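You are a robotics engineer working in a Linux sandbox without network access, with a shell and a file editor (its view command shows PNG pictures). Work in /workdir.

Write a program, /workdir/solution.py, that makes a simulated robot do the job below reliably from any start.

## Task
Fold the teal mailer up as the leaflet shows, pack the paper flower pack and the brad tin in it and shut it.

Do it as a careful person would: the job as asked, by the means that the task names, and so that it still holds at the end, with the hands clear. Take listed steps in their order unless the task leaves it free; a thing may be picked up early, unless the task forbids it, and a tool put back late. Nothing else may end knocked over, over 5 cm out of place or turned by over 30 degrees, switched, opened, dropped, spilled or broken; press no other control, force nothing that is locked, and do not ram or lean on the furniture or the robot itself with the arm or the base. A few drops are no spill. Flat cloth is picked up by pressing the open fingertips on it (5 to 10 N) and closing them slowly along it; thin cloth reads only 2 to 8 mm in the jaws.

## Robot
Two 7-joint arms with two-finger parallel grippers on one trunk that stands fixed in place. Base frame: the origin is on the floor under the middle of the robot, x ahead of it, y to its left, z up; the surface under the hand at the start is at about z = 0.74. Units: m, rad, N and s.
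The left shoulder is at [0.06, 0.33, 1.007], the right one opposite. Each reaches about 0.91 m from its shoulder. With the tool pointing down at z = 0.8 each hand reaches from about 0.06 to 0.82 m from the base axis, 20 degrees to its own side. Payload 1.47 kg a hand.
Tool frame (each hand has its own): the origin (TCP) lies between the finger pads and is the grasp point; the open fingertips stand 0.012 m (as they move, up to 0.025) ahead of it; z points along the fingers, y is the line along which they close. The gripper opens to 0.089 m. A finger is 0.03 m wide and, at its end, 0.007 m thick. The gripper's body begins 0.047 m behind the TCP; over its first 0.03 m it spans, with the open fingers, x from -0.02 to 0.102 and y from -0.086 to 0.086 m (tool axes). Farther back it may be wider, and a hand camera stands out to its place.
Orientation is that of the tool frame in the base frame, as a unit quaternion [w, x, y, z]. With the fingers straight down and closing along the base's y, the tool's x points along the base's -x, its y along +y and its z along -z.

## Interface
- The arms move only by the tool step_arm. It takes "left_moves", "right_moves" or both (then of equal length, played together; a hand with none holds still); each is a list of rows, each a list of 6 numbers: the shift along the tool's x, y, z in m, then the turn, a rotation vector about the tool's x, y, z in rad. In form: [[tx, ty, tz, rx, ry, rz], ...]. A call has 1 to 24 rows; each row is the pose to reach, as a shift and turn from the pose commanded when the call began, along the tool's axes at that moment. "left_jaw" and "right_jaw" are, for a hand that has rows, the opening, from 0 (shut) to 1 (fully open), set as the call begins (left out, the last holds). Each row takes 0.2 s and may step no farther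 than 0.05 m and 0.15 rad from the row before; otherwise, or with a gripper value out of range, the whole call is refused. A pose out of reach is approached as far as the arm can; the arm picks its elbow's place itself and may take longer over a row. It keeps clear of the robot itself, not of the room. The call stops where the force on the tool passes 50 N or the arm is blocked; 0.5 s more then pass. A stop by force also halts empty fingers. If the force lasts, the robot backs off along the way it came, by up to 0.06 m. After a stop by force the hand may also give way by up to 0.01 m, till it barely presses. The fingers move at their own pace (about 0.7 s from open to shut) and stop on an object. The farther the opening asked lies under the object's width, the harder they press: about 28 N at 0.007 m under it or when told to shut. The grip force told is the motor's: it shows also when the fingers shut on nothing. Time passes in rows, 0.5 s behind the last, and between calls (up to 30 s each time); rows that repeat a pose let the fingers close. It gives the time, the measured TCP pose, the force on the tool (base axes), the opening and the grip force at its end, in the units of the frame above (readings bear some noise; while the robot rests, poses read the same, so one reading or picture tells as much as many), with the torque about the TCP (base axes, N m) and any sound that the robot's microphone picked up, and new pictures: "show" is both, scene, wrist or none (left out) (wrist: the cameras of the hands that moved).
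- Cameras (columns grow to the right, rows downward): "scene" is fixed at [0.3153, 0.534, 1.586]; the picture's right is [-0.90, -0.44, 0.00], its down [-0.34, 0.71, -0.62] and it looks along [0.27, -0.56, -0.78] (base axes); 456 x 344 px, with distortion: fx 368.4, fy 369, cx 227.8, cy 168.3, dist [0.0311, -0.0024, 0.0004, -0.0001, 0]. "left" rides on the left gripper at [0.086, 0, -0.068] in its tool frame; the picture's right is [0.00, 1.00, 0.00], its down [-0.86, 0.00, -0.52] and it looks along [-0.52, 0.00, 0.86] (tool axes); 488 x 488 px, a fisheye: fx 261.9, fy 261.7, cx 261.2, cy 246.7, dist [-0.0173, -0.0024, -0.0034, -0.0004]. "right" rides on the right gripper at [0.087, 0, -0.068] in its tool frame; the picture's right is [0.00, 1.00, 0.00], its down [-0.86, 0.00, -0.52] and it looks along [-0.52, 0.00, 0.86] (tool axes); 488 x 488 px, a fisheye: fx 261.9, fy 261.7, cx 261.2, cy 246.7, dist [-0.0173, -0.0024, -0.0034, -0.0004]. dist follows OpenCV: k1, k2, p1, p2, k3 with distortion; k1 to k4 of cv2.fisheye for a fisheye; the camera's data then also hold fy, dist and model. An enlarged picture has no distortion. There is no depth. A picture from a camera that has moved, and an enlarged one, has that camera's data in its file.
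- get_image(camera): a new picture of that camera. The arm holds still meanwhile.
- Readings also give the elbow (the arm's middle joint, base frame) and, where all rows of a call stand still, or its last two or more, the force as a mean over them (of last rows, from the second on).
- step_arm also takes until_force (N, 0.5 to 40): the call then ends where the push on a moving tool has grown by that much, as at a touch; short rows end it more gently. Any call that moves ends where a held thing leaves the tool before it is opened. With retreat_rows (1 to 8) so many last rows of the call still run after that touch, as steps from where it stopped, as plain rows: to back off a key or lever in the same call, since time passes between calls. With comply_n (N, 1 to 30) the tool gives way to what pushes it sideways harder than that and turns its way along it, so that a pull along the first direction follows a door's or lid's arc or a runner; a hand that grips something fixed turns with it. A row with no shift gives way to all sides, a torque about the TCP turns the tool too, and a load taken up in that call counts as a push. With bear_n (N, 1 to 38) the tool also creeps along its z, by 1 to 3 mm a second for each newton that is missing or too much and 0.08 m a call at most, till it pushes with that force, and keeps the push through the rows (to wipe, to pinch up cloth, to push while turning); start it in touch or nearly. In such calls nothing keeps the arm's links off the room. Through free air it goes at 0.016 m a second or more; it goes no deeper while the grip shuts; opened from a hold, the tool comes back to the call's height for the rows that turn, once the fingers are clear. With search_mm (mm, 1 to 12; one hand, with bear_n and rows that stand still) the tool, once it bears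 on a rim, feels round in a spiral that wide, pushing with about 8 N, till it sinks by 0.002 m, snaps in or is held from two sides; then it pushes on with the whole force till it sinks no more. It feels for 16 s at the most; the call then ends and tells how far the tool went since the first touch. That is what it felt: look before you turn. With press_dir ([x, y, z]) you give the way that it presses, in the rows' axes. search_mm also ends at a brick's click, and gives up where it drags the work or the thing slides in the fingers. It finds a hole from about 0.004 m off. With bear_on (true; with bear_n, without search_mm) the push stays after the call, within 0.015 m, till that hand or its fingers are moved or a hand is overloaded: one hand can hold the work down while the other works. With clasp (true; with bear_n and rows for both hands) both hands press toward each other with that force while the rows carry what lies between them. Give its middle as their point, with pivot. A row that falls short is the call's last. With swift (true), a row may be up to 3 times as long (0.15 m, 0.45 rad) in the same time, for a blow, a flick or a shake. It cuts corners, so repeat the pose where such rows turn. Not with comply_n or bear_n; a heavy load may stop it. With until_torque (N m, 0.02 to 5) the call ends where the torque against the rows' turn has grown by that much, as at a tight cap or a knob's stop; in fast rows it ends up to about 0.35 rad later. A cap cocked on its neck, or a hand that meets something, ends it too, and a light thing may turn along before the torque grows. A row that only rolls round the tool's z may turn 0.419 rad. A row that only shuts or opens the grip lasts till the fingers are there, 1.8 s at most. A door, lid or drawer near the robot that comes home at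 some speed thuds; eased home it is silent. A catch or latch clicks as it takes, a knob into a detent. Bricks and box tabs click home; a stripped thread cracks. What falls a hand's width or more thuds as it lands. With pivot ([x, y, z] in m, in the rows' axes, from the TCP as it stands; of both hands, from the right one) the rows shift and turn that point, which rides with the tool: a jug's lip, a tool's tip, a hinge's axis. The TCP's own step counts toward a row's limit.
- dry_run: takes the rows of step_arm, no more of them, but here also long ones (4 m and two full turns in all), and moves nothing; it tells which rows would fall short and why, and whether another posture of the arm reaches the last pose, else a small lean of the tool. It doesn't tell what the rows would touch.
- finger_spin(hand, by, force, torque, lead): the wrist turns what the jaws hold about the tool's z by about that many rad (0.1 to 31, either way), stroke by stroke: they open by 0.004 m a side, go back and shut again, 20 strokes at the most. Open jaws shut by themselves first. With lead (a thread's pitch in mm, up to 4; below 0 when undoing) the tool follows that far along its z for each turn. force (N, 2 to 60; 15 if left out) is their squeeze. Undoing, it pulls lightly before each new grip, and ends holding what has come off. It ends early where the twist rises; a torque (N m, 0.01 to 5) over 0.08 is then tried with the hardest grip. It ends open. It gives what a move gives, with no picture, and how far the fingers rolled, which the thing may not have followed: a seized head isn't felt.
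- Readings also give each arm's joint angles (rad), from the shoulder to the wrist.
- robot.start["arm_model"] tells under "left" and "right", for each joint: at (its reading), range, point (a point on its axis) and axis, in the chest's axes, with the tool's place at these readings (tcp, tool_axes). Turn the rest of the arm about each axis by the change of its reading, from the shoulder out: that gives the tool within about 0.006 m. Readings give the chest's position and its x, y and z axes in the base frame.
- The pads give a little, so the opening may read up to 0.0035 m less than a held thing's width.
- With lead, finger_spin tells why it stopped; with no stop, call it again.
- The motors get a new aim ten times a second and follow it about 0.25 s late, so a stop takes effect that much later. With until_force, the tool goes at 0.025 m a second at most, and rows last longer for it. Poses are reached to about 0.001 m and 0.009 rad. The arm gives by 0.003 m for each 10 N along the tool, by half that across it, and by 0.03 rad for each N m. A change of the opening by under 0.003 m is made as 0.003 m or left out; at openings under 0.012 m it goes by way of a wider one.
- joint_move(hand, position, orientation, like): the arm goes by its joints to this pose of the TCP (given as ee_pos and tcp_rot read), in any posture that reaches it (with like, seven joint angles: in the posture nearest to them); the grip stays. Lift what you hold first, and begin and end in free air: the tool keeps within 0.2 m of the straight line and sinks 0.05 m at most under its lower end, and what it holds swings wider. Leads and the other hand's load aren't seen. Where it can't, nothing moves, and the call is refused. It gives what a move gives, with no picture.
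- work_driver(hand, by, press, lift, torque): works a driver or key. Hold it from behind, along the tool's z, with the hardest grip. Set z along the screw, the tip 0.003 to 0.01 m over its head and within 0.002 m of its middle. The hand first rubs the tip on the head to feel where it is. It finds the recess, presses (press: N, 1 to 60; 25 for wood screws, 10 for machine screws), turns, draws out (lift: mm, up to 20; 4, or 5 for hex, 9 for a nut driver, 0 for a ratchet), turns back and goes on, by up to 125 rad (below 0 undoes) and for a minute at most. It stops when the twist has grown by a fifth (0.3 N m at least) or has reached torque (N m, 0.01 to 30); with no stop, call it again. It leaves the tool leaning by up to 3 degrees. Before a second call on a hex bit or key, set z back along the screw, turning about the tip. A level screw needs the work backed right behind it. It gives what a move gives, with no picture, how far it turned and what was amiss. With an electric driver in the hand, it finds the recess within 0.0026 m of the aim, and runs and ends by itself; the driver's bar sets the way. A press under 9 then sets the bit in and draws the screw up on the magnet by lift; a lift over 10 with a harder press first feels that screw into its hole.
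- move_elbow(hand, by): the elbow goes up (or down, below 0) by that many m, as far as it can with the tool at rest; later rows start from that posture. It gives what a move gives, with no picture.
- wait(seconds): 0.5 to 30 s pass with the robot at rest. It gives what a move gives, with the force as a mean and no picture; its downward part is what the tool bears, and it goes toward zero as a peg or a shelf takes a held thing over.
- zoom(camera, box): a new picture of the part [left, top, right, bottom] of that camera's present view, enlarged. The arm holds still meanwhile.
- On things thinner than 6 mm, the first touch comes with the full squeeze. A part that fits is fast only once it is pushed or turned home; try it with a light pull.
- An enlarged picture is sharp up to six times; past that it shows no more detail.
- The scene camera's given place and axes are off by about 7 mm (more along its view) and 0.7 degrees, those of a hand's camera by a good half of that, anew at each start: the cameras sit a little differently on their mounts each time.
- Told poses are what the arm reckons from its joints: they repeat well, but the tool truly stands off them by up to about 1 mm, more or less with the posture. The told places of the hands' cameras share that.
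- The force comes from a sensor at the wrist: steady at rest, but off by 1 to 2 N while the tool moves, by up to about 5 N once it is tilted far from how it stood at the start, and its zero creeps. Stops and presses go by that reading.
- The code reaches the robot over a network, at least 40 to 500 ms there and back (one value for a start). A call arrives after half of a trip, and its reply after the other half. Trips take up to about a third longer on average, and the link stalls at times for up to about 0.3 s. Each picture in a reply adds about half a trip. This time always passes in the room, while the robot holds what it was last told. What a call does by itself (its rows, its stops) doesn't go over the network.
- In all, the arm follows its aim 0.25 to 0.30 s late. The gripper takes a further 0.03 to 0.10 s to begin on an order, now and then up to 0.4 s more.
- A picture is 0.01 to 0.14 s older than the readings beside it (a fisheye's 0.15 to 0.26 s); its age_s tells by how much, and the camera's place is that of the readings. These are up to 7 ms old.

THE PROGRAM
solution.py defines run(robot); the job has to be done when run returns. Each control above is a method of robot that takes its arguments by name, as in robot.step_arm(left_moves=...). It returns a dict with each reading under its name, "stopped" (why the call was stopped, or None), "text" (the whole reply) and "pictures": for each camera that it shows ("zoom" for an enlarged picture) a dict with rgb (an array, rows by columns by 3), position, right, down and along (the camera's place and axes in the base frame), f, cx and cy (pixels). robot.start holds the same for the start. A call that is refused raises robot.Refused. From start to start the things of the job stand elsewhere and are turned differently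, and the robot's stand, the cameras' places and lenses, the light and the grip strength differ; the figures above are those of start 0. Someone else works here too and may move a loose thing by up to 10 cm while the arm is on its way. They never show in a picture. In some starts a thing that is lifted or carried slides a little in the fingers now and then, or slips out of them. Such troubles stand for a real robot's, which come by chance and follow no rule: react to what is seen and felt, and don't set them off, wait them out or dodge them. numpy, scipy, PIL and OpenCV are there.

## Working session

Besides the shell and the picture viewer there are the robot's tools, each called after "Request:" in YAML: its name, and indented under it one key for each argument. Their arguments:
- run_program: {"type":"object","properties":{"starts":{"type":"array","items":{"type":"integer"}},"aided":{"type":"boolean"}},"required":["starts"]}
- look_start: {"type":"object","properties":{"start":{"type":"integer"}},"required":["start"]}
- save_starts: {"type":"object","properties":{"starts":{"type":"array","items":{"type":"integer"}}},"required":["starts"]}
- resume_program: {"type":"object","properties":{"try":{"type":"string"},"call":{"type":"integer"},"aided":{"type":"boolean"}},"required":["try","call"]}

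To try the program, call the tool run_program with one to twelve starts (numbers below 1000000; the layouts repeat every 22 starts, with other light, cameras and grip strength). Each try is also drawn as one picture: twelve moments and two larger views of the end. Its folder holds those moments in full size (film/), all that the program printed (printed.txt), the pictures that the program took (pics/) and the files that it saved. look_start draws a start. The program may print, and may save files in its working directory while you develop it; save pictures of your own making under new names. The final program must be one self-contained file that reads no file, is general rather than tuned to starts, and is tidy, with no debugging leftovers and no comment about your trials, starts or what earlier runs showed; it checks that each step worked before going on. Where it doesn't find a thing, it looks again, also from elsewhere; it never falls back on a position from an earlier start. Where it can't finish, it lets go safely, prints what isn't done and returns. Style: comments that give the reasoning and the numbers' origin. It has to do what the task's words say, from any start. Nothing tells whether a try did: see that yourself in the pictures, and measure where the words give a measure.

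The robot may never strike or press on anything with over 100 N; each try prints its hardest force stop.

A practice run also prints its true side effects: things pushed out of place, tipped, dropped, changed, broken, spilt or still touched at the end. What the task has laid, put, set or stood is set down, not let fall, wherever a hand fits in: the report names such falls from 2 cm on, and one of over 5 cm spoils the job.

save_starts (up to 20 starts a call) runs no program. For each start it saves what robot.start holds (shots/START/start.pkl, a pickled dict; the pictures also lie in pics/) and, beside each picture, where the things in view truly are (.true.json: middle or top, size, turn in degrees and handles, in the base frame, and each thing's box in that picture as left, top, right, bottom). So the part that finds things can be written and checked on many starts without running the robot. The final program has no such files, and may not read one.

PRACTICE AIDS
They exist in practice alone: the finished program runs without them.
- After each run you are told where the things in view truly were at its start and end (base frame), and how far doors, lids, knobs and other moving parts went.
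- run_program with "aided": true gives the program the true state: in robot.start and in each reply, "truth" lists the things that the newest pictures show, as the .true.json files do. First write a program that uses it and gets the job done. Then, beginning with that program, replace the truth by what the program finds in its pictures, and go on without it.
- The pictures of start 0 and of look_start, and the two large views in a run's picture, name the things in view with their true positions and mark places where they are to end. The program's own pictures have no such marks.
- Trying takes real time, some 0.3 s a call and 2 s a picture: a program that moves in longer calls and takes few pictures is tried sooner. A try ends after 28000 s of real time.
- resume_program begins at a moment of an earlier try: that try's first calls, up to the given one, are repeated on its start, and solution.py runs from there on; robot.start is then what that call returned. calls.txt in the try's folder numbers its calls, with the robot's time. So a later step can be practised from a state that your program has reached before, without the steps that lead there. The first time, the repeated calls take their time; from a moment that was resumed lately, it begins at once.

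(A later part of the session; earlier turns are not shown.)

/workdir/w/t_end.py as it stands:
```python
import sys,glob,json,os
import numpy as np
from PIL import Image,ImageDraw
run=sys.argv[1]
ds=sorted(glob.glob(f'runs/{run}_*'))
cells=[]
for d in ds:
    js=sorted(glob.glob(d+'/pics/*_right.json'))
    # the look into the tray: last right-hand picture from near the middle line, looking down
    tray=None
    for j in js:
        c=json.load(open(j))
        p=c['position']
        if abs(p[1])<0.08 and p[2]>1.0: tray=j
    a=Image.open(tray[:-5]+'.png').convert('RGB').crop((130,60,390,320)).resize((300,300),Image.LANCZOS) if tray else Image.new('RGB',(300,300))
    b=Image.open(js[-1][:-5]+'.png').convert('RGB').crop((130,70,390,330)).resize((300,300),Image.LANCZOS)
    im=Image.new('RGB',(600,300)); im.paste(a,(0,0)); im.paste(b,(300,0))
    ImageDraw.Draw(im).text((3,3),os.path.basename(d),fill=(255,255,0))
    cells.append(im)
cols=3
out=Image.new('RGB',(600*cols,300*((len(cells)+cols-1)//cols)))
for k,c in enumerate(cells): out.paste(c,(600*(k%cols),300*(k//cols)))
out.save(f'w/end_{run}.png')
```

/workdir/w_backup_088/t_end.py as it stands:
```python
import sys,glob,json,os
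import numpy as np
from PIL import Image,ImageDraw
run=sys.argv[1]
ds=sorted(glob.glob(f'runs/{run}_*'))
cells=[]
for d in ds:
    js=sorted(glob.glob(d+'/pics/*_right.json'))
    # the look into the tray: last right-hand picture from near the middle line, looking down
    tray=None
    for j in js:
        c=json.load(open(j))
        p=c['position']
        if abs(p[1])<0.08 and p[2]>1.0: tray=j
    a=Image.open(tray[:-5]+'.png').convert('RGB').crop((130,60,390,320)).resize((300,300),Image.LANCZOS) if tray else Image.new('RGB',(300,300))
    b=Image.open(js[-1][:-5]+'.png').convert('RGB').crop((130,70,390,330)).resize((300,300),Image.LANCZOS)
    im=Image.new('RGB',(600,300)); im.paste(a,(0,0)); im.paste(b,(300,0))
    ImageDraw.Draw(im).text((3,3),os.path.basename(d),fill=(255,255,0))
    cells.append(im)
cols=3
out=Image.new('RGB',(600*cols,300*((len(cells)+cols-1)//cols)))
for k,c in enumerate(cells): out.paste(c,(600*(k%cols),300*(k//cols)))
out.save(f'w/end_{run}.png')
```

Request:
run_program:
  starts: [7001,7002,7003,7004,7005,7006,7007,7008,7009,7010,7011]
  aided: false

```text
start 7001: the program ran to its end; ended at 995 s after 532 calls; force stops 0; side effects: none; picture: runs/098_start7001/film.png
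truly, at the start (base frame, m): teal mailer middle [0.485, 0.025, 0.741], turned -62.0 degrees; paper flower pack middle [0.522, 0.246, 0.749], turned 61.0 degrees; teal mailer inside top [0.488, 0.027, 0.743], turned -62.0 degrees; brad tin middle [0.56, -0.325, 0.749], turned -125.0 degrees; teal mailer left inner wall middle [0.398, 0.19, 0.741], turned to 0.0 degrees (shut 90.0, open 0.0); teal mailer left wall top middle [0.414, 0.16, 0.741], turned to 0.0 degrees (shut 90.0, open 0.0); teal mailer right front ear middle [0.462, -0.109, 0.741], turned to -0.0 degrees (shut 90.0, open 0.0); teal mailer left outer wall middle [0.429, 0.13, 0.741], turned to -0.0 degrees (shut 90.0, open 0.0); teal mailer left back ear middle [0.507, 0.159, 0.741], turned to 0.0 degrees (shut 90.0, open 0.0); teal mailer left front ear middle [0.361, 0.082, 0.741], turned to -0.0 degrees (shut 90.0, open 0.0); teal mailer right wall top middle [0.556, -0.11, 0.741], turned to 0.0 degrees (shut 90.0, open 0.0); teal mailer right inner wall middle [0.572, -0.14, 0.741], turned to 0.0 degrees (shut 90.0, open 0.0); teal mailer right outer wall middle [0.54, -0.08, 0.741], turned to -0.0 degrees (shut 90.0, open 0.0); teal mailer front wall middle [0.411, -0.014, 0.741], turned to 0.0 degrees (shut 90.0, open 0.0); teal mailer left lid wing middle [0.586, 0.191, 0.741], turned to 0.0 degrees (shut 90.0, open 0.0); teal mailer back wall middle [0.559, 0.064, 0.741], turned to -0.0 degrees (shut 90.0, open 0.0)
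truly, at the end (base frame, m): teal mailer left wall top middle [0.493, 0.088, 0.802], turned to 92.0 degrees (shut 90.0, open 0.0); teal mailer right wall top middle [0.492, -0.082, 0.803], turned to 88.2 degrees (shut 90.0, open 0.0); teal mailer left outer wall middle [0.493, 0.092, 0.772], turned to 89.6 degrees (shut 90.0, open 0.0); teal mailer left lid wing middle [0.493, 0.081, 0.779], turned to 88.9 degrees (shut 90.0, open 0.0); teal mailer right outer wall middle [0.492, -0.085, 0.772], turned to 89.5 degrees (shut 90.0, open 0.0); teal mailer left inner wall middle [0.493, 0.085, 0.772], turned to 87.3 degrees (shut 90.0, open 0.0); teal mailer right lid wing middle [0.492, -0.074, 0.779], turned to 88.9 degrees (shut 90.0, open 0.0); teal mailer right inner wall middle [0.492, -0.078, 0.773], turned to 91.2 degrees (shut 90.0, open 0.0); teal mailer lid middle [0.492, 0.003, 0.801], turned to 90.1 degrees (shut 90.0, open 0.0); teal mailer back wall middle [0.545, 0.003, 0.772], turned to 91.3 degrees (shut 90.0, open 0.0); teal mailer front wall middle [0.438, 0.003, 0.772], turned to 89.1 degrees (shut 90.0, open 0.0); mailer leaflet middle [0.9, -0.1, 0.873], turned -86.0 degrees
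truly, parts that move: teal mailer left inner wall turns from 90 (shut) to 0 (open) degrees: 0 at the start, 0 to 109.5 on the way, 87.3 at the end; teal mailer left wall top turns from 90 (shut) to 0 (open) degrees: 0 at the start, 0 to 99.4 on the way, 92 at the end; teal mailer right front ear turns from 90 (shut) to 0 (open) degrees: -0 at the start, -0 to 172 on the way, 89.5 at the end; teal mailer left outer wall turns from 90 (shut) to 0 (open) degrees: -0 at the start, -1.3 to 90.4 on the way, 89.6 at the end; teal mailer left back ear turns from 90 (shut) to 0 (open) degrees: 0 at the start, -0.3 to 172 on the way, 89.5 at the end; teal mailer left front ear turns from 90 (shut) to 0 (open) degrees: -0 at the start, -0.1 to 172 on the way, 89.5 at the end; teal mailer right wall top turns from 90 (shut) to 0 (open) degrees: 0 at the start, 0 to 98.9 on the way, 88.2 at the end; teal mailer right inner wall turns from 90 (shut) to 0 (open) degrees: 0 at the start, 0 to 108.5 on the way, 91.2 at the end

start 7002: the program ran to its end; ended at 934 s after 511 calls; force stops 0; side effects: none; picture: runs/098_start7002/film.png
truly, at the start (base frame, m): teal mailer middle [0.585, 0.125, 0.741], turned -60.0 degrees; paper flower pack middle [0.625, 0.369, 0.749], turned 77.0 degrees; teal mailer inside top [0.588, 0.127, 0.743], turned -60.0 degrees; brad tin middle [0.651, -0.275, 0.749], turned -106.0 degrees; teal mailer left front ear middle [0.459, 0.177, 0.741], turned to -0.0 degrees (shut 90.0, open 0.0); teal mailer left inner wall middle [0.491, 0.286, 0.741], turned to 0.0 degrees (shut 90.0, open 0.0); teal mailer left wall top middle [0.508, 0.257, 0.741], turned to 0.0 degrees (shut 90.0, open 0.0); teal mailer left outer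 wall middle [0.525, 0.228, 0.741], turned to -0.0 degrees (shut 90.0, open 0.0); teal mailer right front ear middle [0.568, -0.01, 0.741], turned to -0.0 degrees (shut 90.0, open 0.0); teal mailer left back ear middle [0.602, 0.26, 0.741], turned to 0.0 degrees (shut 90.0, open 0.0); teal mailer front wall middle [0.512, 0.083, 0.741], turned to 0.0 degrees (shut 90.0, open 0.0); teal mailer right outer wall middle [0.645, 0.022, 0.741], turned to -0.0 degrees (shut 90.0, open 0.0); teal mailer right wall top middle [0.662, -0.007, 0.741], turned to 0.0 degrees (shut 90.0, open 0.0); teal mailer right inner wall middle [0.678, -0.036, 0.741], turned to 0.0 degrees (shut 90.0, open 0.0); teal mailer back wall middle [0.658, 0.167, 0.741], turned to -0.0 degrees (shut 90.0, open 0.0); teal mailer left lid wing middle [0.679, 0.295, 0.741], turned to 0.0 degrees (shut 90.0, open 0.0)
truly, at the end (base frame, m): teal mailer right wall top middle [0.511, -0.086, 0.803], turned to 89.0 degrees (shut 90.0, open 0.0); teal mailer left wall top middle [0.506, 0.085, 0.803], turned to 87.0 degrees (shut 90.0, open 0.0); teal mailer right outer wall middle [0.511, -0.089, 0.772], turned to 89.5 degrees (shut 90.0, open 0.0); teal mailer left outer wall middle [0.506, 0.088, 0.772], turned to 89.6 degrees (shut 90.0, open 0.0); teal mailer right lid wing middle [0.511, -0.078, 0.779], turned to 88.9 degrees (shut 90.0, open 0.0); teal mailer left lid wing middle [0.507, 0.077, 0.779], turned to 89.0 degrees (shut 90.0, open 0.0); teal mailer right inner wall middle [0.51, -0.082, 0.773], turned to 90.3 degrees (shut 90.0, open 0.0); teal mailer left inner wall middle [0.506, 0.081, 0.773], turned to 92.3 degrees (shut 90.0, open 0.0); teal mailer lid middle [0.509, 0.0, 0.801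], turned to 90.1 degrees (shut 90.0, open 0.0); teal mailer front wall middle [0.454, -0.002, 0.772], turned to 89.1 degrees (shut 90.0, open 0.0); teal mailer back wall middle [0.561, 0.001, 0.772], turned to 91.3 degrees (shut 90.0, open 0.0)
truly, parts that move: teal mailer left front ear turns from 90 (shut) to 0 (open) degrees: -0 at the start, -0.1 to 172 on the way, 89.5 at the end; teal mailer left inner wall turns from 90 (shut) to 0 (open) degrees: 0 at the start, 0 to 110.2 on the way, 92.3 at the end; teal mailer left wall top turns from 90 (shut) to 0 (open) degrees: 0 at the start, 0 to 98.7 on the way, 87 at the end; teal mailer left outer wall turns from 90 (shut) to 0 (open) degrees: -0 at the start, -1.1 to 90.4 on the way, 89.6 at the end; teal mailer right front ear turns from 90 (shut) to 0 (open) degrees: -0 at the start, -0 to 172 on the way, 89.5 at the end; teal mailer left back ear turns from 90 (shut) to 0 (open) degrees: 0 at the start, -0.3 to 172 on the way, 89.5 at the end; teal mailer front wall turns from 90 (shut) to 0 (open) degrees: 0 at the start, -0.2 to 93.3 on the way, 89.1 at the end; teal mailer right outer wall turns from 90 (shut) to 0 (open) degrees: -0 at the start, -0 to 90.4 on the way, 89.5 at the end

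start 7003: the program ran to its end; ended at 987 s after 531 calls; force stops 0; side effects: none; picture: runs/098_start7003/film.png
truly, at the start (base frame, m): teal mailer middle [0.551, -0.014, 0.741], turned -106.0 degrees; paper flower pack middle [0.539, 0.272, 0.749], turned -165.0 degrees; teal mailer inside top [0.555, -0.015, 0.743], turned -106.0 degrees; brad tin middle [0.574, -0.402, 0.749], turned -27.0 degrees; teal mailer right inner wall middle [0.501, -0.193, 0.741], turned to 0.0 degrees (shut 90.0, open 0.0); teal mailer right wall top middle [0.51, -0.161, 0.741], turned to 0.0 degrees (shut 90.0, open 0.0); teal mailer right outer wall middle [0.519, -0.128, 0.741], turned to -0.0 degrees (shut 90.0, open 0.0); teal mailer right front ear middle [0.442, -0.096, 0.741], turned to -0.0 degrees (shut 90.0, open 0.0); teal mailer right back ear middle [0.601, -0.141, 0.741], turned to 0.0 degrees (shut 90.0, open 0.0); teal mailer right lid wing middle [0.685, -0.154, 0.741], turned to 0.0 degrees (shut 90.0, open 0.0); teal mailer front wall middle [0.47, 0.009, 0.741], turned to 0.0 degrees (shut 90.0, open 0.0); teal mailer back wall middle [0.632, -0.037, 0.741], turned to -0.0 degrees (shut 90.0, open 0.0); teal mailer left front ear middle [0.5, 0.113, 0.741], turned to -0.0 degrees (shut 90.0, open 0.0); teal mailer lid middle [0.711, -0.059, 0.741], turned to -0.0 degrees (shut 90.0, open 0.0); teal mailer left outer wall middle [0.583, 0.101, 0.741], turned to -0.0 degrees (shut 90.0, open 0.0); teal mailer left wall top middle [0.592, 0.133, 0.741], turned to 0.0 degrees (shut 90.0, open 0.0)
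truly, at the end (base frame, m): teal mailer left wall top middle [0.492, 0.087, 0.803], turned to 88.3 degrees (shut 90.0, open 0.0); teal mailer right wall top middle [0.494, -0.083, 0.803], turned to 85.4 degrees (shut 90.0, open 0.0); teal mailer left outer wall middle [0.492, 0.091, 0.772], turned to 89.5 degrees (shut 90.0, open 0.0); teal mailer left lid wing middle [0.492, 0.08, 0.779], turned to 88.9 degrees (shut 90.0, open 0.0); teal mailer right outer wall middle [0.494, -0.086, 0.772], turned to 89.6 degrees (shut 90.0, open 0.0); teal mailer left inner wall middle [0.492, 0.084, 0.773], turned to 91.0 degrees (shut 90.0, open 0.0); teal mailer right lid wing middle [0.494, -0.075, 0.779], turned to 88.9 degrees (shut 90.0, open 0.0); teal mailer right inner wall middle [0.494, -0.079, 0.773], turned to 93.9 degrees (shut 90.0, open 0.0); teal mailer lid middle [0.493, 0.002, 0.802], turned to 89.7 degrees (shut 90.0, open 0.0); teal mailer back wall middle [0.546, 0.003, 0.772], turned to 91.3 degrees (shut 90.0, open 0.0); teal mailer front wall middle [0.439, 0.002, 0.772], turned to 89.1 degrees (shut 90.0, open 0.0); mailer leaflet middle [0.933, -0.13, 0.873], turned -94.0 degrees
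truly, parts that move: teal mailer right inner wall turns from 90 (shut) to 0 (open) degrees: 0 at the start, 0 to 110 on the way, 93.9 at the end; teal mailer right wall top turns from 90 (shut) to 0 (open) degrees: 0 at the start, 0 to 98.1 on the way, 85.4 at the end; teal mailer right outer wall turns from 90 (shut) to 0 (open) degrees: -0 at the start, -0 to 90.4 on the way, 89.6 at the end; teal mailer right front ear turns from 90 (shut) to 0 (open) degrees: -0 at the start, -0 to 172 on the way, 89.5 at the end; teal mailer right back ear turns from 90 (shut) to 0 (open) degrees: 0 at the start, 0 to 172 on the way, 89.5 at the end; teal mailer right lid wing turns from 90 (shut) to 0 (open) degrees: 0 at the start, -0.1 to 91.2 on the way, 88.9 at the end; teal mailer front wall turns from 90 (shut) to 0 (open) degrees: 0 at the start, -0.1 to 91 on the way, 89.1 at the end; teal mailer back wall turns from 90 (shut) to 0 (open) degrees: -0 at the start, -0.1 to 136.5 on the way, 91.3 at the end

start 7004: the program ran to its end; ended at 1254 s after 602 calls; force stops 0; side effects: none; picture: runs/098_start7004/film.png
truly, at the start (base frame, m): teal mailer middle [0.51, -0.024, 0.741], turned -82.0 degrees; paper flower pack middle [0.509, 0.353, 0.749], turned -17.0 degrees; teal mailer inside top [0.514, -0.024, 0.743], turned -82.0 degrees; brad tin middle [0.579, -0.311, 0.749], turned 151.0 degrees; teal mailer left inner wall middle [0.485, 0.16, 0.741], turned to 0.0 degrees (shut 90.0, open 0.0); teal mailer left wall top middle [0.49, 0.127, 0.741], turned to 0.0 degrees (shut 90.0, open 0.0); teal mailer left outer wall middle [0.494, 0.094, 0.741], turned to -0.0 degrees (shut 90.0, open 0.0); teal mailer left back ear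 middle [0.577, 0.094, 0.741], turned to 0.0 degrees (shut 90.0, open 0.0); teal mailer left front ear middle [0.414, 0.072, 0.741], turned to -0.0 degrees (shut 90.0, open 0.0); teal mailer left lid wing middle [0.662, 0.097, 0.741], turned to 0.0 degrees (shut 90.0, open 0.0); teal mailer back wall middle [0.593, -0.013, 0.741], turned to -0.0 degrees (shut 90.0, open 0.0); teal mailer front wall middle [0.427, -0.035, 0.741], turned to 0.0 degrees (shut 90.0, open 0.0); teal mailer lid middle [0.675, -0.002, 0.741], turned to -0.0 degrees (shut 90.0, open 0.0); teal mailer tuck flap middle [0.753, 0.008, 0.741], turned to -0.0 degrees (shut 90.0, open 0.0)
truly, at the end (base frame, m): teal mailer right wall top middle [0.493, -0.085, 0.803], turned to 88.3 degrees (shut 90.0, open 0.0); teal mailer left wall top middle [0.49, 0.086, 0.803], turned to 88.9 degrees (shut 90.0, open 0.0); teal mailer right outer wall middle [0.493, -0.088, 0.772], turned to 89.5 degrees (shut 90.0, open 0.0); teal mailer left outer wall middle [0.49, 0.089, 0.772], turned to 89.5 degrees (shut 90.0, open 0.0); teal mailer right lid wing middle [0.493, -0.077, 0.779], turned to 88.9 degrees (shut 90.0, open 0.0); teal mailer left lid wing middle [0.491, 0.078, 0.779], turned to 88.9 degrees (shut 90.0, open 0.0); teal mailer right inner wall middle [0.493, -0.081, 0.773], turned to 91.0 degrees (shut 90.0, open 0.0); teal mailer left inner wall middle [0.491, 0.082, 0.773], turned to 90.4 degrees (shut 90.0, open 0.0); teal mailer lid middle [0.492, 0.001, 0.802], turned to 89.6 degrees (shut 90.0, open 0.0); teal mailer back wall middle [0.545, 0.001, 0.772], turned to 91.3 degrees (shut 90.0, open 0.0); teal mailer tuck flap middle [0.441, 0.0, 0.774], turned to 90.0 degrees (shut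 90.0, open 0.0); teal mailer front wall middle [0.438, 0.0, 0.772], turned to 89.1 degrees (shut 90.0, open 0.0)
truly, parts that move: teal mailer left inner wall turns from 90 (shut) to 0 (open) degrees: 0 at the start, 0 to 109.4 on the way, 90.4 at the end; teal mailer left wall top turns from 90 (shut) to 0 (open) degrees: 0 at the start, 0 to 98.4 on the way, 88.9 at the end; teal mailer left outer wall turns from 90 (shut) to 0 (open) degrees: -0 at the start, -1 to 90.4 on the way, 89.5 at the end; teal mailer left back ear turns from 90 (shut) to 0 (open) degrees: 0 at the start, -0.4 to 172 on the way, 89.5 at the end; teal mailer left front ear turns from 90 (shut) to 0 (open) degrees: -0 at the start, -0 to 172 on the way, 89.5 at the end; teal mailer left lid wing turns from 90 (shut) to 0 (open) degrees: 0 at the start, -0.5 to 90.9 on the way, 88.9 at the end; teal mailer back wall turns from 90 (shut) to 0 (open) degrees: -0 at the start, -0 to 136.6 on the way, 91.3 at the end; teal mailer front wall turns from 90 (shut) to 0 (open) degrees: 0 at the start, 0 to 91.2 on the way, 89.1 at the end
brad tin packed: the brad tin isn't where it was

start 7005: the program ran to its end; ended at 966 s after 535 calls; force stops 0; side effects: none; picture: runs/098_start7005/film.png
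truly, at the start (base frame, m): teal mailer middle [0.598, 0.081, 0.741], turned -57.0 degrees; paper flower pack middle [0.664, 0.335, 0.749], turned -37.0 degrees; teal mailer inside top [0.601, 0.083, 0.743], turned -57.0 degrees; brad tin middle [0.628, -0.219, 0.749], turned -178.0 degrees; teal mailer left inner wall middle [0.497, 0.237, 0.741], turned to 0.0 degrees (shut 90.0, open 0.0); teal mailer left wall top middle [0.515, 0.209, 0.741], turned to 0.0 degrees (shut 90.0, open 0.0); teal mailer left outer wall middle [0.533, 0.181, 0.741], turned to -0.0 degrees (shut 90.0, open 0.0); teal mailer left front ear middle [0.469, 0.127, 0.741], turned to -0.0 degrees (shut 90.0, open 0.0); teal mailer left back ear middle [0.608, 0.217, 0.741], turned to 0.0 degrees (shut 90.0, open 0.0); teal mailer front wall middle [0.527, 0.035, 0.741], turned to 0.0 degrees (shut 90.0, open 0.0); teal mailer right front ear middle [0.587, -0.055, 0.741], turned to -0.0 degrees (shut 90.0, open 0.0); teal mailer back wall middle [0.668, 0.126, 0.741], turned to -0.0 degrees (shut 90.0, open 0.0); teal mailer left lid wing middle [0.684, 0.255, 0.741], turned to 0.0 degrees (shut 90.0, open 0.0); teal mailer lid middle [0.737, 0.171, 0.741], turned to -0.0 degrees (shut 90.0, open 0.0); teal mailer right outer wall middle [0.662, -0.019, 0.741], turned to -0.0 degrees (shut 90.0, open 0.0); teal mailer right wall top middle [0.681, -0.048, 0.741], turned to 0.0 degrees (shut 90.0, open 0.0)
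truly, at the end (base frame, m): teal mailer right wall top middle [0.51, -0.086, 0.803], turned to 89.2 degrees (shut 90.0, open 0.0); teal mailer left wall top middle [0.51, 0.084, 0.802], turned to 93.5 degrees (shut 90.0, open 0.0); teal mailer right outer wall middle [0.51, -0.09, 0.772], turned to 89.5 degrees (shut 90.0, open 0.0); teal mailer left outer wall middle [0.51, 0.087, 0.772], turned to 89.6 degrees (shut 90.0, open 0.0); teal mailer right lid wing middle [0.511, -0.078, 0.779], turned to 88.9 degrees (shut 90.0, open 0.0); teal mailer left lid wing middle [0.51, 0.076, 0.779], turned to 88.9 degrees (shut 90.0, open 0.0); teal mailer right inner wall middle [0.51, -0.082, 0.773], turned to 90.2 degrees (shut 90.0, open 0.0); teal mailer left inner wall middle [0.51, 0.08, 0.772], turned to 85.8 degrees (shut 90.0, open 0.0); teal mailer lid middle [0.51, -0.001, 0.801], turned to 90.1 degrees (shut 90.0, open 0.0); teal mailer back wall middle [0.563, -0.001, 0.772], turned to 91.3 degrees (shut 90.0, open 0.0); teal mailer front wall middle [0.456, -0.001, 0.772], turned to 89.1 degrees (shut 90.0, open 0.0)
truly, parts that move: teal mailer left inner wall turns from 90 (shut) to 0 (open) degrees: 0 at the start, 0 to 99.2 on the way, 85.8 at the end; teal mailer left wall top turns from 90 (shut) to 0 (open) degrees: 0 at the start, 0 to 99.4 on the way, 93.5 at the end; teal mailer left outer wall turns from 90 (shut) to 0 (open) degrees: -0 at the start, -0.6 to 90.4 on the way, 89.6 at the end; teal mailer left front ear turns from 90 (shut) to 0 (open) degrees: -0 at the start, -0 to 172 on the way, 89.5 at the end; teal mailer left back ear turns from 90 (shut) to 0 (open) degrees: 0 at the start, -0.2 to 172 on the way, 89.5 at the end; teal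 mailer front wall turns from 90 (shut) to 0 (open) degrees: 0 at the start, -0.1 to 94.6 on the way, 89.1 at the end; teal mailer right front ear turns from 90 (shut) to 0 (open) degrees: -0 at the start, -0 to 172 on the way, 89.5 at the end; teal mailer back wall turns from 90 (shut) to 0 (open) degrees: -0 at the start, -1.2 to 135.9 on the way, 91.3 at the end

start 7006: the program ran to its end; ended at 929 s after 528 calls; force stops 0; side effects: none; picture: runs/098_start7006/film.png
truly, at the start (base frame, m): teal mailer middle [0.461, 0.081, 0.741], turned -77.0 degrees; paper flower pack middle [0.538, 0.397, 0.749], turned -59.0 degrees; teal mailer inside top [0.465, 0.082, 0.743], turned -77.0 degrees; brad tin middle [0.489, -0.297, 0.749], turned -149.0 degrees; teal mailer right front ear middle [0.405, -0.044, 0.741], turned to -0.0 degrees (shut 90.0, open 0.0); teal mailer right wall top middle [0.495, -0.068, 0.741], turned to 0.0 degrees (shut 90.0, open 0.0); teal mailer right outer wall middle [0.488, -0.035, 0.741], turned to -0.0 degrees (shut 90.0, open 0.0); teal mailer right inner wall middle [0.503, -0.101, 0.741], turned to 0.0 degrees (shut 90.0, open 0.0); teal mailer left inner wall middle [0.419, 0.262, 0.741], turned to 0.0 degrees (shut 90.0, open 0.0); teal mailer left wall top middle [0.426, 0.229, 0.741], turned to 0.0 degrees (shut 90.0, open 0.0); teal mailer left outer wall middle [0.434, 0.197, 0.741], turned to -0.0 degrees (shut 90.0, open 0.0); teal mailer front wall middle [0.379, 0.062, 0.741], turned to 0.0 degrees (shut 90.0, open 0.0); teal mailer left front ear middle [0.356, 0.168, 0.741], turned to -0.0 degrees (shut 90.0, open 0.0); teal mailer left back ear middle [0.517, 0.205, 0.741], turned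 to 0.0 degrees (shut 90.0, open 0.0); teal mailer right back ear middle [0.566, -0.006, 0.741], turned to 0.0 degrees (shut 90.0, open 0.0); teal mailer back wall middle [0.543, 0.1, 0.741], turned to -0.0 degrees (shut 90.0, open 0.0)
truly, at the end (base frame, m): teal mailer left wall top middle [0.493, 0.086, 0.803], turned to 90.3 degrees (shut 90.0, open 0.0); teal mailer right wall top middle [0.495, -0.085, 0.803], turned to 88.3 degrees (shut 90.0, open 0.0); teal mailer left outer wall middle [0.493, 0.089, 0.772], turned to 89.5 degrees (shut 90.0, open 0.0); teal mailer right outer wall middle [0.495, -0.088, 0.772], turned to 89.5 degrees (shut 90.0, open 0.0); teal mailer left lid wing middle [0.493, 0.078, 0.779], turned to 88.9 degrees (shut 90.0, open 0.0); teal mailer right lid wing middle [0.495, -0.077, 0.779], turned to 88.9 degrees (shut 90.0, open 0.0); teal mailer left inner wall middle [0.493, 0.082, 0.773], turned to 89.1 degrees (shut 90.0, open 0.0); teal mailer right inner wall middle [0.495, -0.081, 0.773], turned to 91.0 degrees (shut 90.0, open 0.0); teal mailer lid middle [0.494, 0.001, 0.802], turned to 89.6 degrees (shut 90.0, open 0.0); teal mailer back wall middle [0.547, 0.001, 0.772], turned to 91.3 degrees (shut 90.0, open 0.0); teal mailer front wall middle [0.44, 0.0, 0.772], turned to 89.1 degrees (shut 90.0, open 0.0); mailer leaflet middle [0.909, 0.055, 0.873], turned -89.0 degrees
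truly, parts that move: teal mailer right front ear turns from 90 (shut) to 0 (open) degrees: -0 at the start, -0 to 172 on the way, 89.5 at the end; teal mailer right wall top turns from 90 (shut) to 0 (open) degrees: 0 at the start, 0 to 98.9 on the way, 88.3 at the end; teal mailer right outer wall turns from 90 (shut) to 0 (open) degrees: -0 at the start, -0 to 90.4 on the way, 89.5 at the end; teal mailer right inner wall turns from 90 (shut) to 0 (open) degrees: 0 at the start, 0 to 109.2 on the way, 91 at the end; teal mailer left inner wall turns from 90 (shut) to 0 (open) degrees: 0 at the start, 0 to 109.5 on the way, 89.1 at the end; teal mailer left wall top turns from 90 (shut) to 0 (open) degrees: 0 at the start, 0 to 99.2 on the way, 90.3 at the end; teal mailer left outer wall turns from 90 (shut) to 0 (open) degrees: -0 at the start, -1.1 to 90.4 on the way, 89.5 at the end; teal mailer front wall turns from 90 (shut) to 0 (open) degrees: 0 at the start, -0.3 to 91.2 on the way, 89.1 at the end

start 7007: the program ran to its end; ended at 1067 s after 529 calls; force stops 0; side effects: none; picture: runs/098_start7007/film.png
truly, at the start (base frame, m): teal mailer middle [0.491, -0.131, 0.741], turned -90.0 degrees; paper flower pack middle [0.537, 0.154, 0.749], turned 13.0 degrees; teal mailer inside top [0.495, -0.131, 0.743], turned -90.0 degrees; brad tin middle [0.531, -0.4, 0.749], turned -105.0 degrees; teal mailer left wall top middle [0.492, 0.022, 0.741], turned to 0.0 degrees (shut 90.0, open 0.0); teal mailer left inner wall middle [0.493, 0.055, 0.741], turned to 0.0 degrees (shut 90.0, open 0.0); teal mailer left outer wall middle [0.492, -0.012, 0.741], turned to -0.0 degrees (shut 90.0, open 0.0); teal mailer left back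 ear middle [0.575, -0.023, 0.741], turned to 0.0 degrees (shut 90.0, open 0.0); teal mailer left front ear middle [0.409, -0.022, 0.741], turned to -0.0 degrees (shut 90.0, open 0.0); teal mailer left lid wing middle [0.659, -0.033, 0.741], turned to 0.0 degrees (shut 90.0, open 0.0); teal mailer back wall middle [0.575, -0.131, 0.741], turned to -0.0 degrees (shut 90.0, open 0.0); teal mailer front wall middle [0.407, -0.13, 0.741], turned to 0.0 degrees (shut 90.0, open 0.0); teal mailer lid middle [0.658, -0.132, 0.741], turned to -0.0 degrees (shut 90.0, open 0.0); teal mailer right front ear middle [0.408, -0.238, 0.741], turned to -0.0 degrees (shut 90.0, open 0.0); teal mailer right wall top middle [0.49, -0.283, 0.741], turned to 0.0 degrees (shut 90.0, open 0.0); teal mailer right outer wall middle [0.49, -0.25, 0.741], turned to -0.0 degrees (shut 90.0, open 0.0)
truly, at the end (base frame, m): teal mailer right wall top middle [0.495, -0.086, 0.802], turned to 91.0 degrees (shut 90.0, open 0.0); teal mailer left wall top middle [0.492, 0.085, 0.802], turned to 93.4 degrees (shut 90.0, open 0.0); teal mailer right outer wall middle [0.495, -0.089, 0.772], turned to 89.5 degrees (shut 90.0, open 0.0); teal mailer left outer wall middle [0.492, 0.088, 0.772], turned to 89.6 degrees (shut 90.0, open 0.0); teal mailer right lid wing middle [0.495, -0.078, 0.78], turned to 88.9 degrees (shut 90.0, open 0.0); teal mailer left lid wing middle [0.492, 0.077, 0.78], turned to 88.9 degrees (shut 90.0, open 0.0); teal mailer right inner wall middle [0.495, -0.082, 0.772], turned to 88.3 degrees (shut 90.0, open 0.0); teal mailer left inner wall middle [0.492, 0.081, 0.772], turned to 85.9 degrees (shut 90.0, open 0.0); teal mailer lid middle [0.493, -0.001, 0.802], turned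 to 89.3 degrees (shut 90.0, open 0.0); teal mailer back wall middle [0.546, 0.0, 0.772], turned to 91.3 degrees (shut 90.0, open 0.0); teal mailer tuck flap middle [0.442, -0.001, 0.775], turned to 90.4 degrees (shut 90.0, open 0.0); teal mailer front wall middle [0.439, -0.001, 0.772], turned to 89.1 degrees (shut 90.0, open 0.0); mailer leaflet middle [0.91, -0.067, 0.873], turned -96.0 degrees
truly, parts that move: teal mailer left wall top turns from 90 (shut) to 0 (open) degrees: 0 at the start, 0 to 99.1 on the way, 93.4 at the end; teal mailer left inner wall turns from 90 (shut) to 0 (open) degrees: 0 at the start, 0 to 99.3 on the way, 85.9 at the end; teal mailer left outer wall turns from 90 (shut) to 0 (open) degrees: -0 at the start, -1.3 to 90.4 on the way, 89.6 at the end; teal mailer left back ear turns from 90 (shut) to 0 (open) degrees: 0 at the start, -0.2 to 172 on the way, 89.5 at the end; teal mailer left front ear turns from 90 (shut) to 0 (open) degrees: -0 at the start, -0.1 to 172 on the way, 89.5 at the end; teal mailer left lid wing turns from 90 (shut) to 0 (open) degrees: 0 at the start, -0.3 to 90.9 on the way, 88.9 at the end; teal mailer back wall turns from 90 (shut) to 0 (open) degrees: -0 at the start, -0 to 136.6 on the way, 91.3 at the end; teal mailer front wall turns from 90 (shut) to 0 (open) degrees: 0 at the start, -0.2 to 90.5 on the way, 89.1 at the end

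start 7008: the program ran to its end; ended at 1040 s after 511 calls; force stops 0; side effects: none; picture: runs/098_start7008/film.png
truly, at the start (base frame, m): teal mailer middle [0.595, -0.079, 0.741], turned -94.0 degrees; paper flower pack middle [0.592, 0.265, 0.749], turned -92.0 degrees; teal mailer inside top [0.599, -0.08, 0.743], turned -94.0 degrees; brad tin middle [0.676, -0.352, 0.749], turned -164.0 degrees; teal mailer right front ear middle [0.506, -0.183, 0.741], turned to -0.0 degrees (shut 90.0, open 0.0); teal mailer right inner wall middle [0.584, -0.265, 0.741], turned to 0.0 degrees (shut 90.0, open 0.0); teal mailer right wall top middle [0.586, -0.232, 0.741], turned to 0.0 degrees (shut 90.0, open 0.0); teal mailer right outer wall middle [0.588, -0.198, 0.741], turned to -0.0 degrees (shut 90.0, open 0.0); teal mailer front wall middle [0.512, -0.074, 0.741], turned to 0.0 degrees (shut 90.0, open 0.0); teal mailer right back ear middle [0.671, -0.193, 0.741], turned to 0.0 degrees (shut 90.0, open 0.0); teal mailer left front ear middle [0.52, 0.034, 0.741], turned to -0.0 degrees (shut 90.0, open 0.0); teal mailer left wall top middle [0.605, 0.073, 0.741], turned to 0.0 degrees (shut 90.0, open 0.0); teal mailer left inner wall middle [0.607, 0.106, 0.741], turned to 0.0 degrees (shut 90.0, open 0.0); teal mailer left outer wall middle [0.603, 0.039, 0.741], turned to -0.0 degrees (shut 90.0, open 0.0); teal mailer back wall middle [0.679, -0.085, 0.741], turned to -0.0 degrees (shut 90.0, open 0.0); teal mailer right lid wing middle [0.756, -0.189, 0.741], turned to 0.0 degrees (shut 90.0, open 0.0)
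truly, at the end (base frame, m): teal mailer right wall top middle [0.51, -0.087, 0.803], turned to 89.4 degrees (shut 90.0, open 0.0); teal mailer left wall top middle [0.505, 0.083, 0.803], turned to 89.5 degrees (shut 90.0, open 0.0); teal mailer right outer wall middle [0.51, -0.09, 0.772], turned to 89.5 degrees (shut 90.0, open 0.0); teal mailer right lid wing middle [0.51, -0.079, 0.78], turned to 88.9 degrees (shut 90.0, open 0.0); teal mailer left outer wall middle [0.505, 0.087, 0.772], turned to 89.5 degrees (shut 90.0, open 0.0); teal mailer left lid wing middle [0.505, 0.076, 0.78], turned to 88.9 degrees (shut 90.0, open 0.0); teal mailer right inner wall middle [0.509, -0.083, 0.773], turned to 89.9 degrees (shut 90.0, open 0.0); teal mailer left inner wall middle [0.505, 0.08, 0.773], turned to 89.8 degrees (shut 90.0, open 0.0); teal mailer lid middle [0.507, -0.002, 0.802], turned to 89.4 degrees (shut 90.0, open 0.0); teal mailer front wall middle [0.453, -0.003, 0.772], turned to 89.1 degrees (shut 90.0, open 0.0); teal mailer back wall middle [0.56, 0.0, 0.772], turned to 91.2 degrees (shut 90.0, open 0.0)
truly, parts that move: teal mailer right front ear turns from 90 (shut) to 0 (open) degrees: -0 at the start, -0 to 172 on the way, 89.5 at the end; teal mailer right inner wall turns from 90 (shut) to 0 (open) degrees: 0 at the start, 0 to 99.1 on the way, 89.9 at the end; teal mailer right wall top turns from 90 (shut) to 0 (open) degrees: 0 at the start, 0 to 99.1 on the way, 89.4 at the end; teal mailer right outer wall turns from 90 (shut) to 0 (open) degrees: -0 at the start, -0 to 90.4 on the way, 89.5 at the end; teal mailer front wall turns from 90 (shut) to 0 (open) degrees: 0 at the start, -0.1 to 94.8 on the way, 89.1 at the end; teal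 mailer right back ear turns from 90 (shut) to 0 (open) degrees: 0 at the start, 0 to 170.1 on the way, 89.5 at the end; teal mailer left front ear turns from 90 (shut) to 0 (open) degrees: -0 at the start, -0 to 172 on the way, 89.5 at the end; teal mailer left wall top turns from 90 (shut) to 0 (open) degrees: 0 at the start, 0 to 99.1 on the way, 89.5 at the end

start 7009: the program ran to its end; ended at 1028 s after 529 calls; force stops 0; side effects: none; picture: runs/098_start7009/film.png
truly, at the start (base frame, m): teal mailer middle [0.536, -0.007, 0.741], turned -84.0 degrees; paper flower pack middle [0.558, 0.322, 0.749], turned 82.0 degrees; teal mailer inside top [0.54, -0.007, 0.743], turned -84.0 degrees; brad tin middle [0.56, -0.358, 0.749], turned 81.0 degrees; teal mailer right inner wall middle [0.556, -0.192, 0.741], turned to 0.0 degrees (shut 90.0, open 0.0); teal mailer right wall top middle [0.552, -0.159, 0.741], turned to 0.0 degrees (shut 90.0, open 0.0); teal mailer right front ear middle [0.465, -0.124, 0.741], turned to -0.0 degrees (shut 90.0, open 0.0); teal mailer right outer wall middle [0.549, -0.125, 0.741], turned to -0.0 degrees (shut 90.0, open 0.0); teal mailer left front ear middle [0.442, 0.092, 0.741], turned to -0.0 degrees (shut 90.0, open 0.0); teal mailer left wall top middle [0.519, 0.145, 0.741], turned to 0.0 degrees (shut 90.0, open 0.0); teal mailer left inner wall middle [0.516, 0.178, 0.741], turned to 0.0 degrees (shut 90.0, open 0.0); teal mailer left outer wall middle [0.523, 0.111, 0.741], turned to -0.0 degrees (shut 90.0, open 0.0); teal mailer right back ear middle [0.63, -0.106, 0.741], turned to 0.0 degrees (shut 90.0, open 0.0); teal mailer front wall middle [0.453, -0.016, 0.741], turned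 to 0.0 degrees (shut 90.0, open 0.0); teal mailer left back ear middle [0.606, 0.11, 0.741], turned to 0.0 degrees (shut 90.0, open 0.0); teal mailer back wall middle [0.62, 0.002, 0.741], turned to -0.0 degrees (shut 90.0, open 0.0)
truly, at the end (base frame, m): teal mailer right wall top middle [0.499, -0.085, 0.803], turned to 88.6 degrees (shut 90.0, open 0.0); teal mailer left wall top middle [0.495, 0.085, 0.802], turned to 92.3 degrees (shut 90.0, open 0.0); teal mailer right outer wall middle [0.499, -0.088, 0.772], turned to 89.5 degrees (shut 90.0, open 0.0); teal mailer left outer wall middle [0.495, 0.089, 0.772], turned to 89.6 degrees (shut 90.0, open 0.0); teal mailer right lid wing middle [0.499, -0.077, 0.779], turned to 88.9 degrees (shut 90.0, open 0.0); teal mailer left lid wing middle [0.495, 0.078, 0.779], turned to 88.9 degrees (shut 90.0, open 0.0); teal mailer right inner wall middle [0.498, -0.081, 0.773], turned to 90.7 degrees (shut 90.0, open 0.0); teal mailer left inner wall middle [0.495, 0.082, 0.772], turned to 87.0 degrees (shut 90.0, open 0.0); teal mailer lid middle [0.497, 0.0, 0.801], turned to 89.9 degrees (shut 90.0, open 0.0); teal mailer back wall middle [0.549, 0.001, 0.772], turned to 91.2 degrees (shut 90.0, open 0.0); teal mailer front wall middle [0.443, -0.001, 0.772], turned to 89.1 degrees (shut 90.0, open 0.0)
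truly, parts that move: teal mailer right inner wall turns from 90 (shut) to 0 (open) degrees: 0 at the start, 0 to 110.1 on the way, 90.7 at the end; teal mailer right wall top turns from 90 (shut) to 0 (open) degrees: 0 at the start, 0 to 99 on the way, 88.6 at the end; teal mailer right front ear turns from 90 (shut) to 0 (open) degrees: -0 at the start, -0 to 172 on the way, 89.5 at the end; teal mailer right outer wall turns from 90 (shut) to 0 (open) degrees: -0 at the start, -0 to 90.4 on the way, 89.5 at the end; teal mailer left front ear turns from 90 (shut) to 0 (open) degrees: -0 at the start, -0.1 to 172 on the way, 89.5 at the end; teal mailer left wall top turns from 90 (shut) to 0 (open) degrees: 0 at the start, 0 to 99.5 on the way, 92.3 at the end; teal mailer left inner wall turns from 90 (shut) to 0 (open) degrees: 0 at the start, 0 to 109 on the way, 87 at the end; teal mailer left outer wall turns from 90 (shut) to 0 (open) degrees: -0 at the start, -1.6 to 90.4 on the way, 89.6 at the end

start 7010: the program ran to its end; ended at 1046 s after 515 calls; force stops 0; side effects: none; picture: runs/098_start7010/film.png
truly, at the start (base frame, m): teal mailer middle [0.595, 0.042, 0.741], turned -96.0 degrees; paper flower pack middle [0.651, 0.362, 0.749], turned 169.0 degrees; teal mailer inside top [0.599, 0.041, 0.743], turned -96.0 degrees; brad tin middle [0.676, -0.167, 0.749], turned -83.0 degrees
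truly, at the end (base frame, m): teal mailer right wall top middle [0.509, -0.087, 0.802], turned to 92.4 degrees (shut 90.0, open 0.0); teal mailer left wall top middle [0.507, 0.083, 0.803], turned to 88.8 degrees (shut 90.0, open 0.0); teal mailer right outer wall middle [0.509, -0.091, 0.772], turned to 89.6 degrees (shut 90.0, open 0.0); teal mailer right lid wing middle [0.509, -0.08, 0.78], turned to 88.9 degrees (shut 90.0, open 0.0); teal mailer left outer wall middle [0.507, 0.086, 0.772], turned to 89.5 degrees (shut 90.0, open 0.0); teal mailer right inner wall middle [0.509, -0.084, 0.772], turned to 87.0 degrees (shut 90.0, open 0.0); teal mailer left lid wing middle [0.507, 0.075, 0.78], turned to 88.9 degrees (shut 90.0, open 0.0); teal mailer left inner wall middle [0.507, 0.079, 0.773], turned to 90.6 degrees (shut 90.0, open 0.0); teal mailer lid middle [0.508, -0.002, 0.802], turned to 89.4 degrees (shut 90.0, open 0.0); teal mailer back wall middle [0.561, -0.002, 0.772], turned to 91.3 degrees (shut 90.0, open 0.0); teal mailer front wall middle [0.454, -0.003, 0.772], turned to 89.1 degrees (shut 90.0, open 0.0)
truly, parts that move: teal mailer left front ear turns from 90 (shut) to 0 (open) degrees: -0 at the start, -0.1 to 172 on the way, 89.5 at the end; teal mailer left inner wall turns from 90 (shut) to 0 (open) degrees: 0 at the start, 0 to 109.2 on the way, 90.6 at the end; teal mailer right inner wall turns from 90 (shut) to 0 (open) degrees: 0 at the start, 0 to 99.9 on the way, 87 at the end; teal mailer left wall top turns from 90 (shut) to 0 (open) degrees: 0 at the start, 0 to 99.2 on the way, 88.8 at the end; teal mailer left outer wall turns from 90 (shut) to 0 (open) degrees: -0 at the start, -1.2 to 90.4 on the way, 89.5 at the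 end; teal mailer right wall top turns from 90 (shut) to 0 (open) degrees: 0 at the start, 0 to 99.3 on the way, 92.4 at the end; teal mailer right front ear turns from 90 (shut) to 0 (open) degrees: -0 at the start, -0 to 172 on the way, 89.5 at the end; teal mailer front wall turns from 90 (shut) to 0 (open) degrees: 0 at the start, -0.2 to 92.4 on the way, 89.1 at the end

start 7011: the program ran to its end; ended at 1066 s after 515 calls; force stops 0; side effects: none; picture: runs/098_start7011/film.png
truly, at the start (base frame, m): teal mailer middle [0.581, -0.195, 0.741], turned -89.0 degrees; paper flower pack middle [0.658, 0.215, 0.749], turned -37.0 degrees; teal mailer inside top [0.585, -0.195, 0.743], turned -89.0 degrees; brad tin middle [0.657, -0.461, 0.749], turned 10.0 degrees; teal mailer left inner wall middle [0.577, -0.009, 0.741], turned to 0.0 degrees (shut 90.0, open 0.0); teal mailer left wall top middle [0.578, -0.042, 0.741], turned to 0.0 degrees (shut 90.0, open 0.0); teal mailer left front ear middle [0.496, -0.088, 0.741], turned to -0.0 degrees (shut 90.0, open 0.0); teal mailer left outer wall middle [0.578, -0.076, 0.741], turned to -0.0 degrees (shut 90.0, open 0.0); teal mailer left back ear middle [0.661, -0.085, 0.741], turned to 0.0 degrees (shut 90.0, open 0.0); teal mailer front wall middle [0.497, -0.197, 0.741], turned to 0.0 degrees (shut 90.0, open 0.0)
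truly, at the end (base frame, m): teal mailer right wall top middle [0.511, -0.085, 0.802], turned to 90.5 degrees (shut 90.0, open 0.0); teal mailer left wall top middle [0.508, 0.085, 0.802], turned to 90.5 degrees (shut 90.0, open 0.0); teal mailer right outer wall middle [0.511, -0.089, 0.772], turned to 89.5 degrees (shut 90.0, open 0.0); teal mailer left outer wall middle [0.508, 0.088, 0.772], turned to 89.5 degrees (shut 90.0, open 0.0); teal mailer right lid wing middle [0.512, -0.078, 0.779], turned to 88.9 degrees (shut 90.0, open 0.0); teal mailer left lid wing middle [0.508, 0.077, 0.779], turned to 88.9 degrees (shut 90.0, open 0.0); teal mailer right inner wall middle [0.511, -0.082, 0.772], turned to 88.8 degrees (shut 90.0, open 0.0); teal mailer left inner wall middle [0.508, 0.081, 0.772], turned to 88.9 degrees (shut 90.0, open 0.0); teal mailer lid middle [0.51, 0.0, 0.801], turned to 90.1 degrees (shut 90.0, open 0.0); teal mailer back wall middle [0.562, 0.001, 0.772], turned to 91.3 degrees (shut 90.0, open 0.0); teal mailer front wall middle [0.456, -0.001, 0.772], turned to 89.1 degrees (shut 90.0, open 0.0)
truly, parts that move: teal mailer left inner wall turns from 90 (shut) to 0 (open) degrees: 0 at the start, 0 to 107.7 on the way, 88.9 at the end; teal mailer left wall top turns from 90 (shut) to 0 (open) degrees: 0 at the start, 0 to 99.3 on the way, 90.5 at the end; teal mailer left front ear turns from 90 (shut) to 0 (open) degrees: -0 at the start, -0 to 172 on the way, 89.5 at the end; teal mailer left outer wall turns from 90 (shut) to 0 (open) degrees: -0 at the start, -1.5 to 90.4 on the way, 89.5 at the end; teal mailer left back ear turns from 90 (shut) to 0 (open) degrees: 0 at the start, -0.4 to 172 on the way, 89.5 at the end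; teal mailer front wall turns from 90 (shut) to 0 (open) degrees: 0 at the start, 0 to 92.6 on the way, 89.1 at the end; teal mailer right front ear turns from 90 (shut) to 0 (open) degrees: -0 at the start, -0 to 172 on the way, 89.5 at the end; teal mailer right outer wall turns from 90 (shut) to 0 (open) degrees: -0 at the start, -0 to 90.4 on the way, 89.5 at the end
```

```bash
cd /workdir && cmp solution.py w/plain_098.py && wc solution.py && python3 w/t_end.py 098 && ls -la w/end_098.png
```

```text
 1706 10315 82981 solution.py
-rw-r--r-- 1 agent agent 2257687 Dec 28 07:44 w/end_098.png
```

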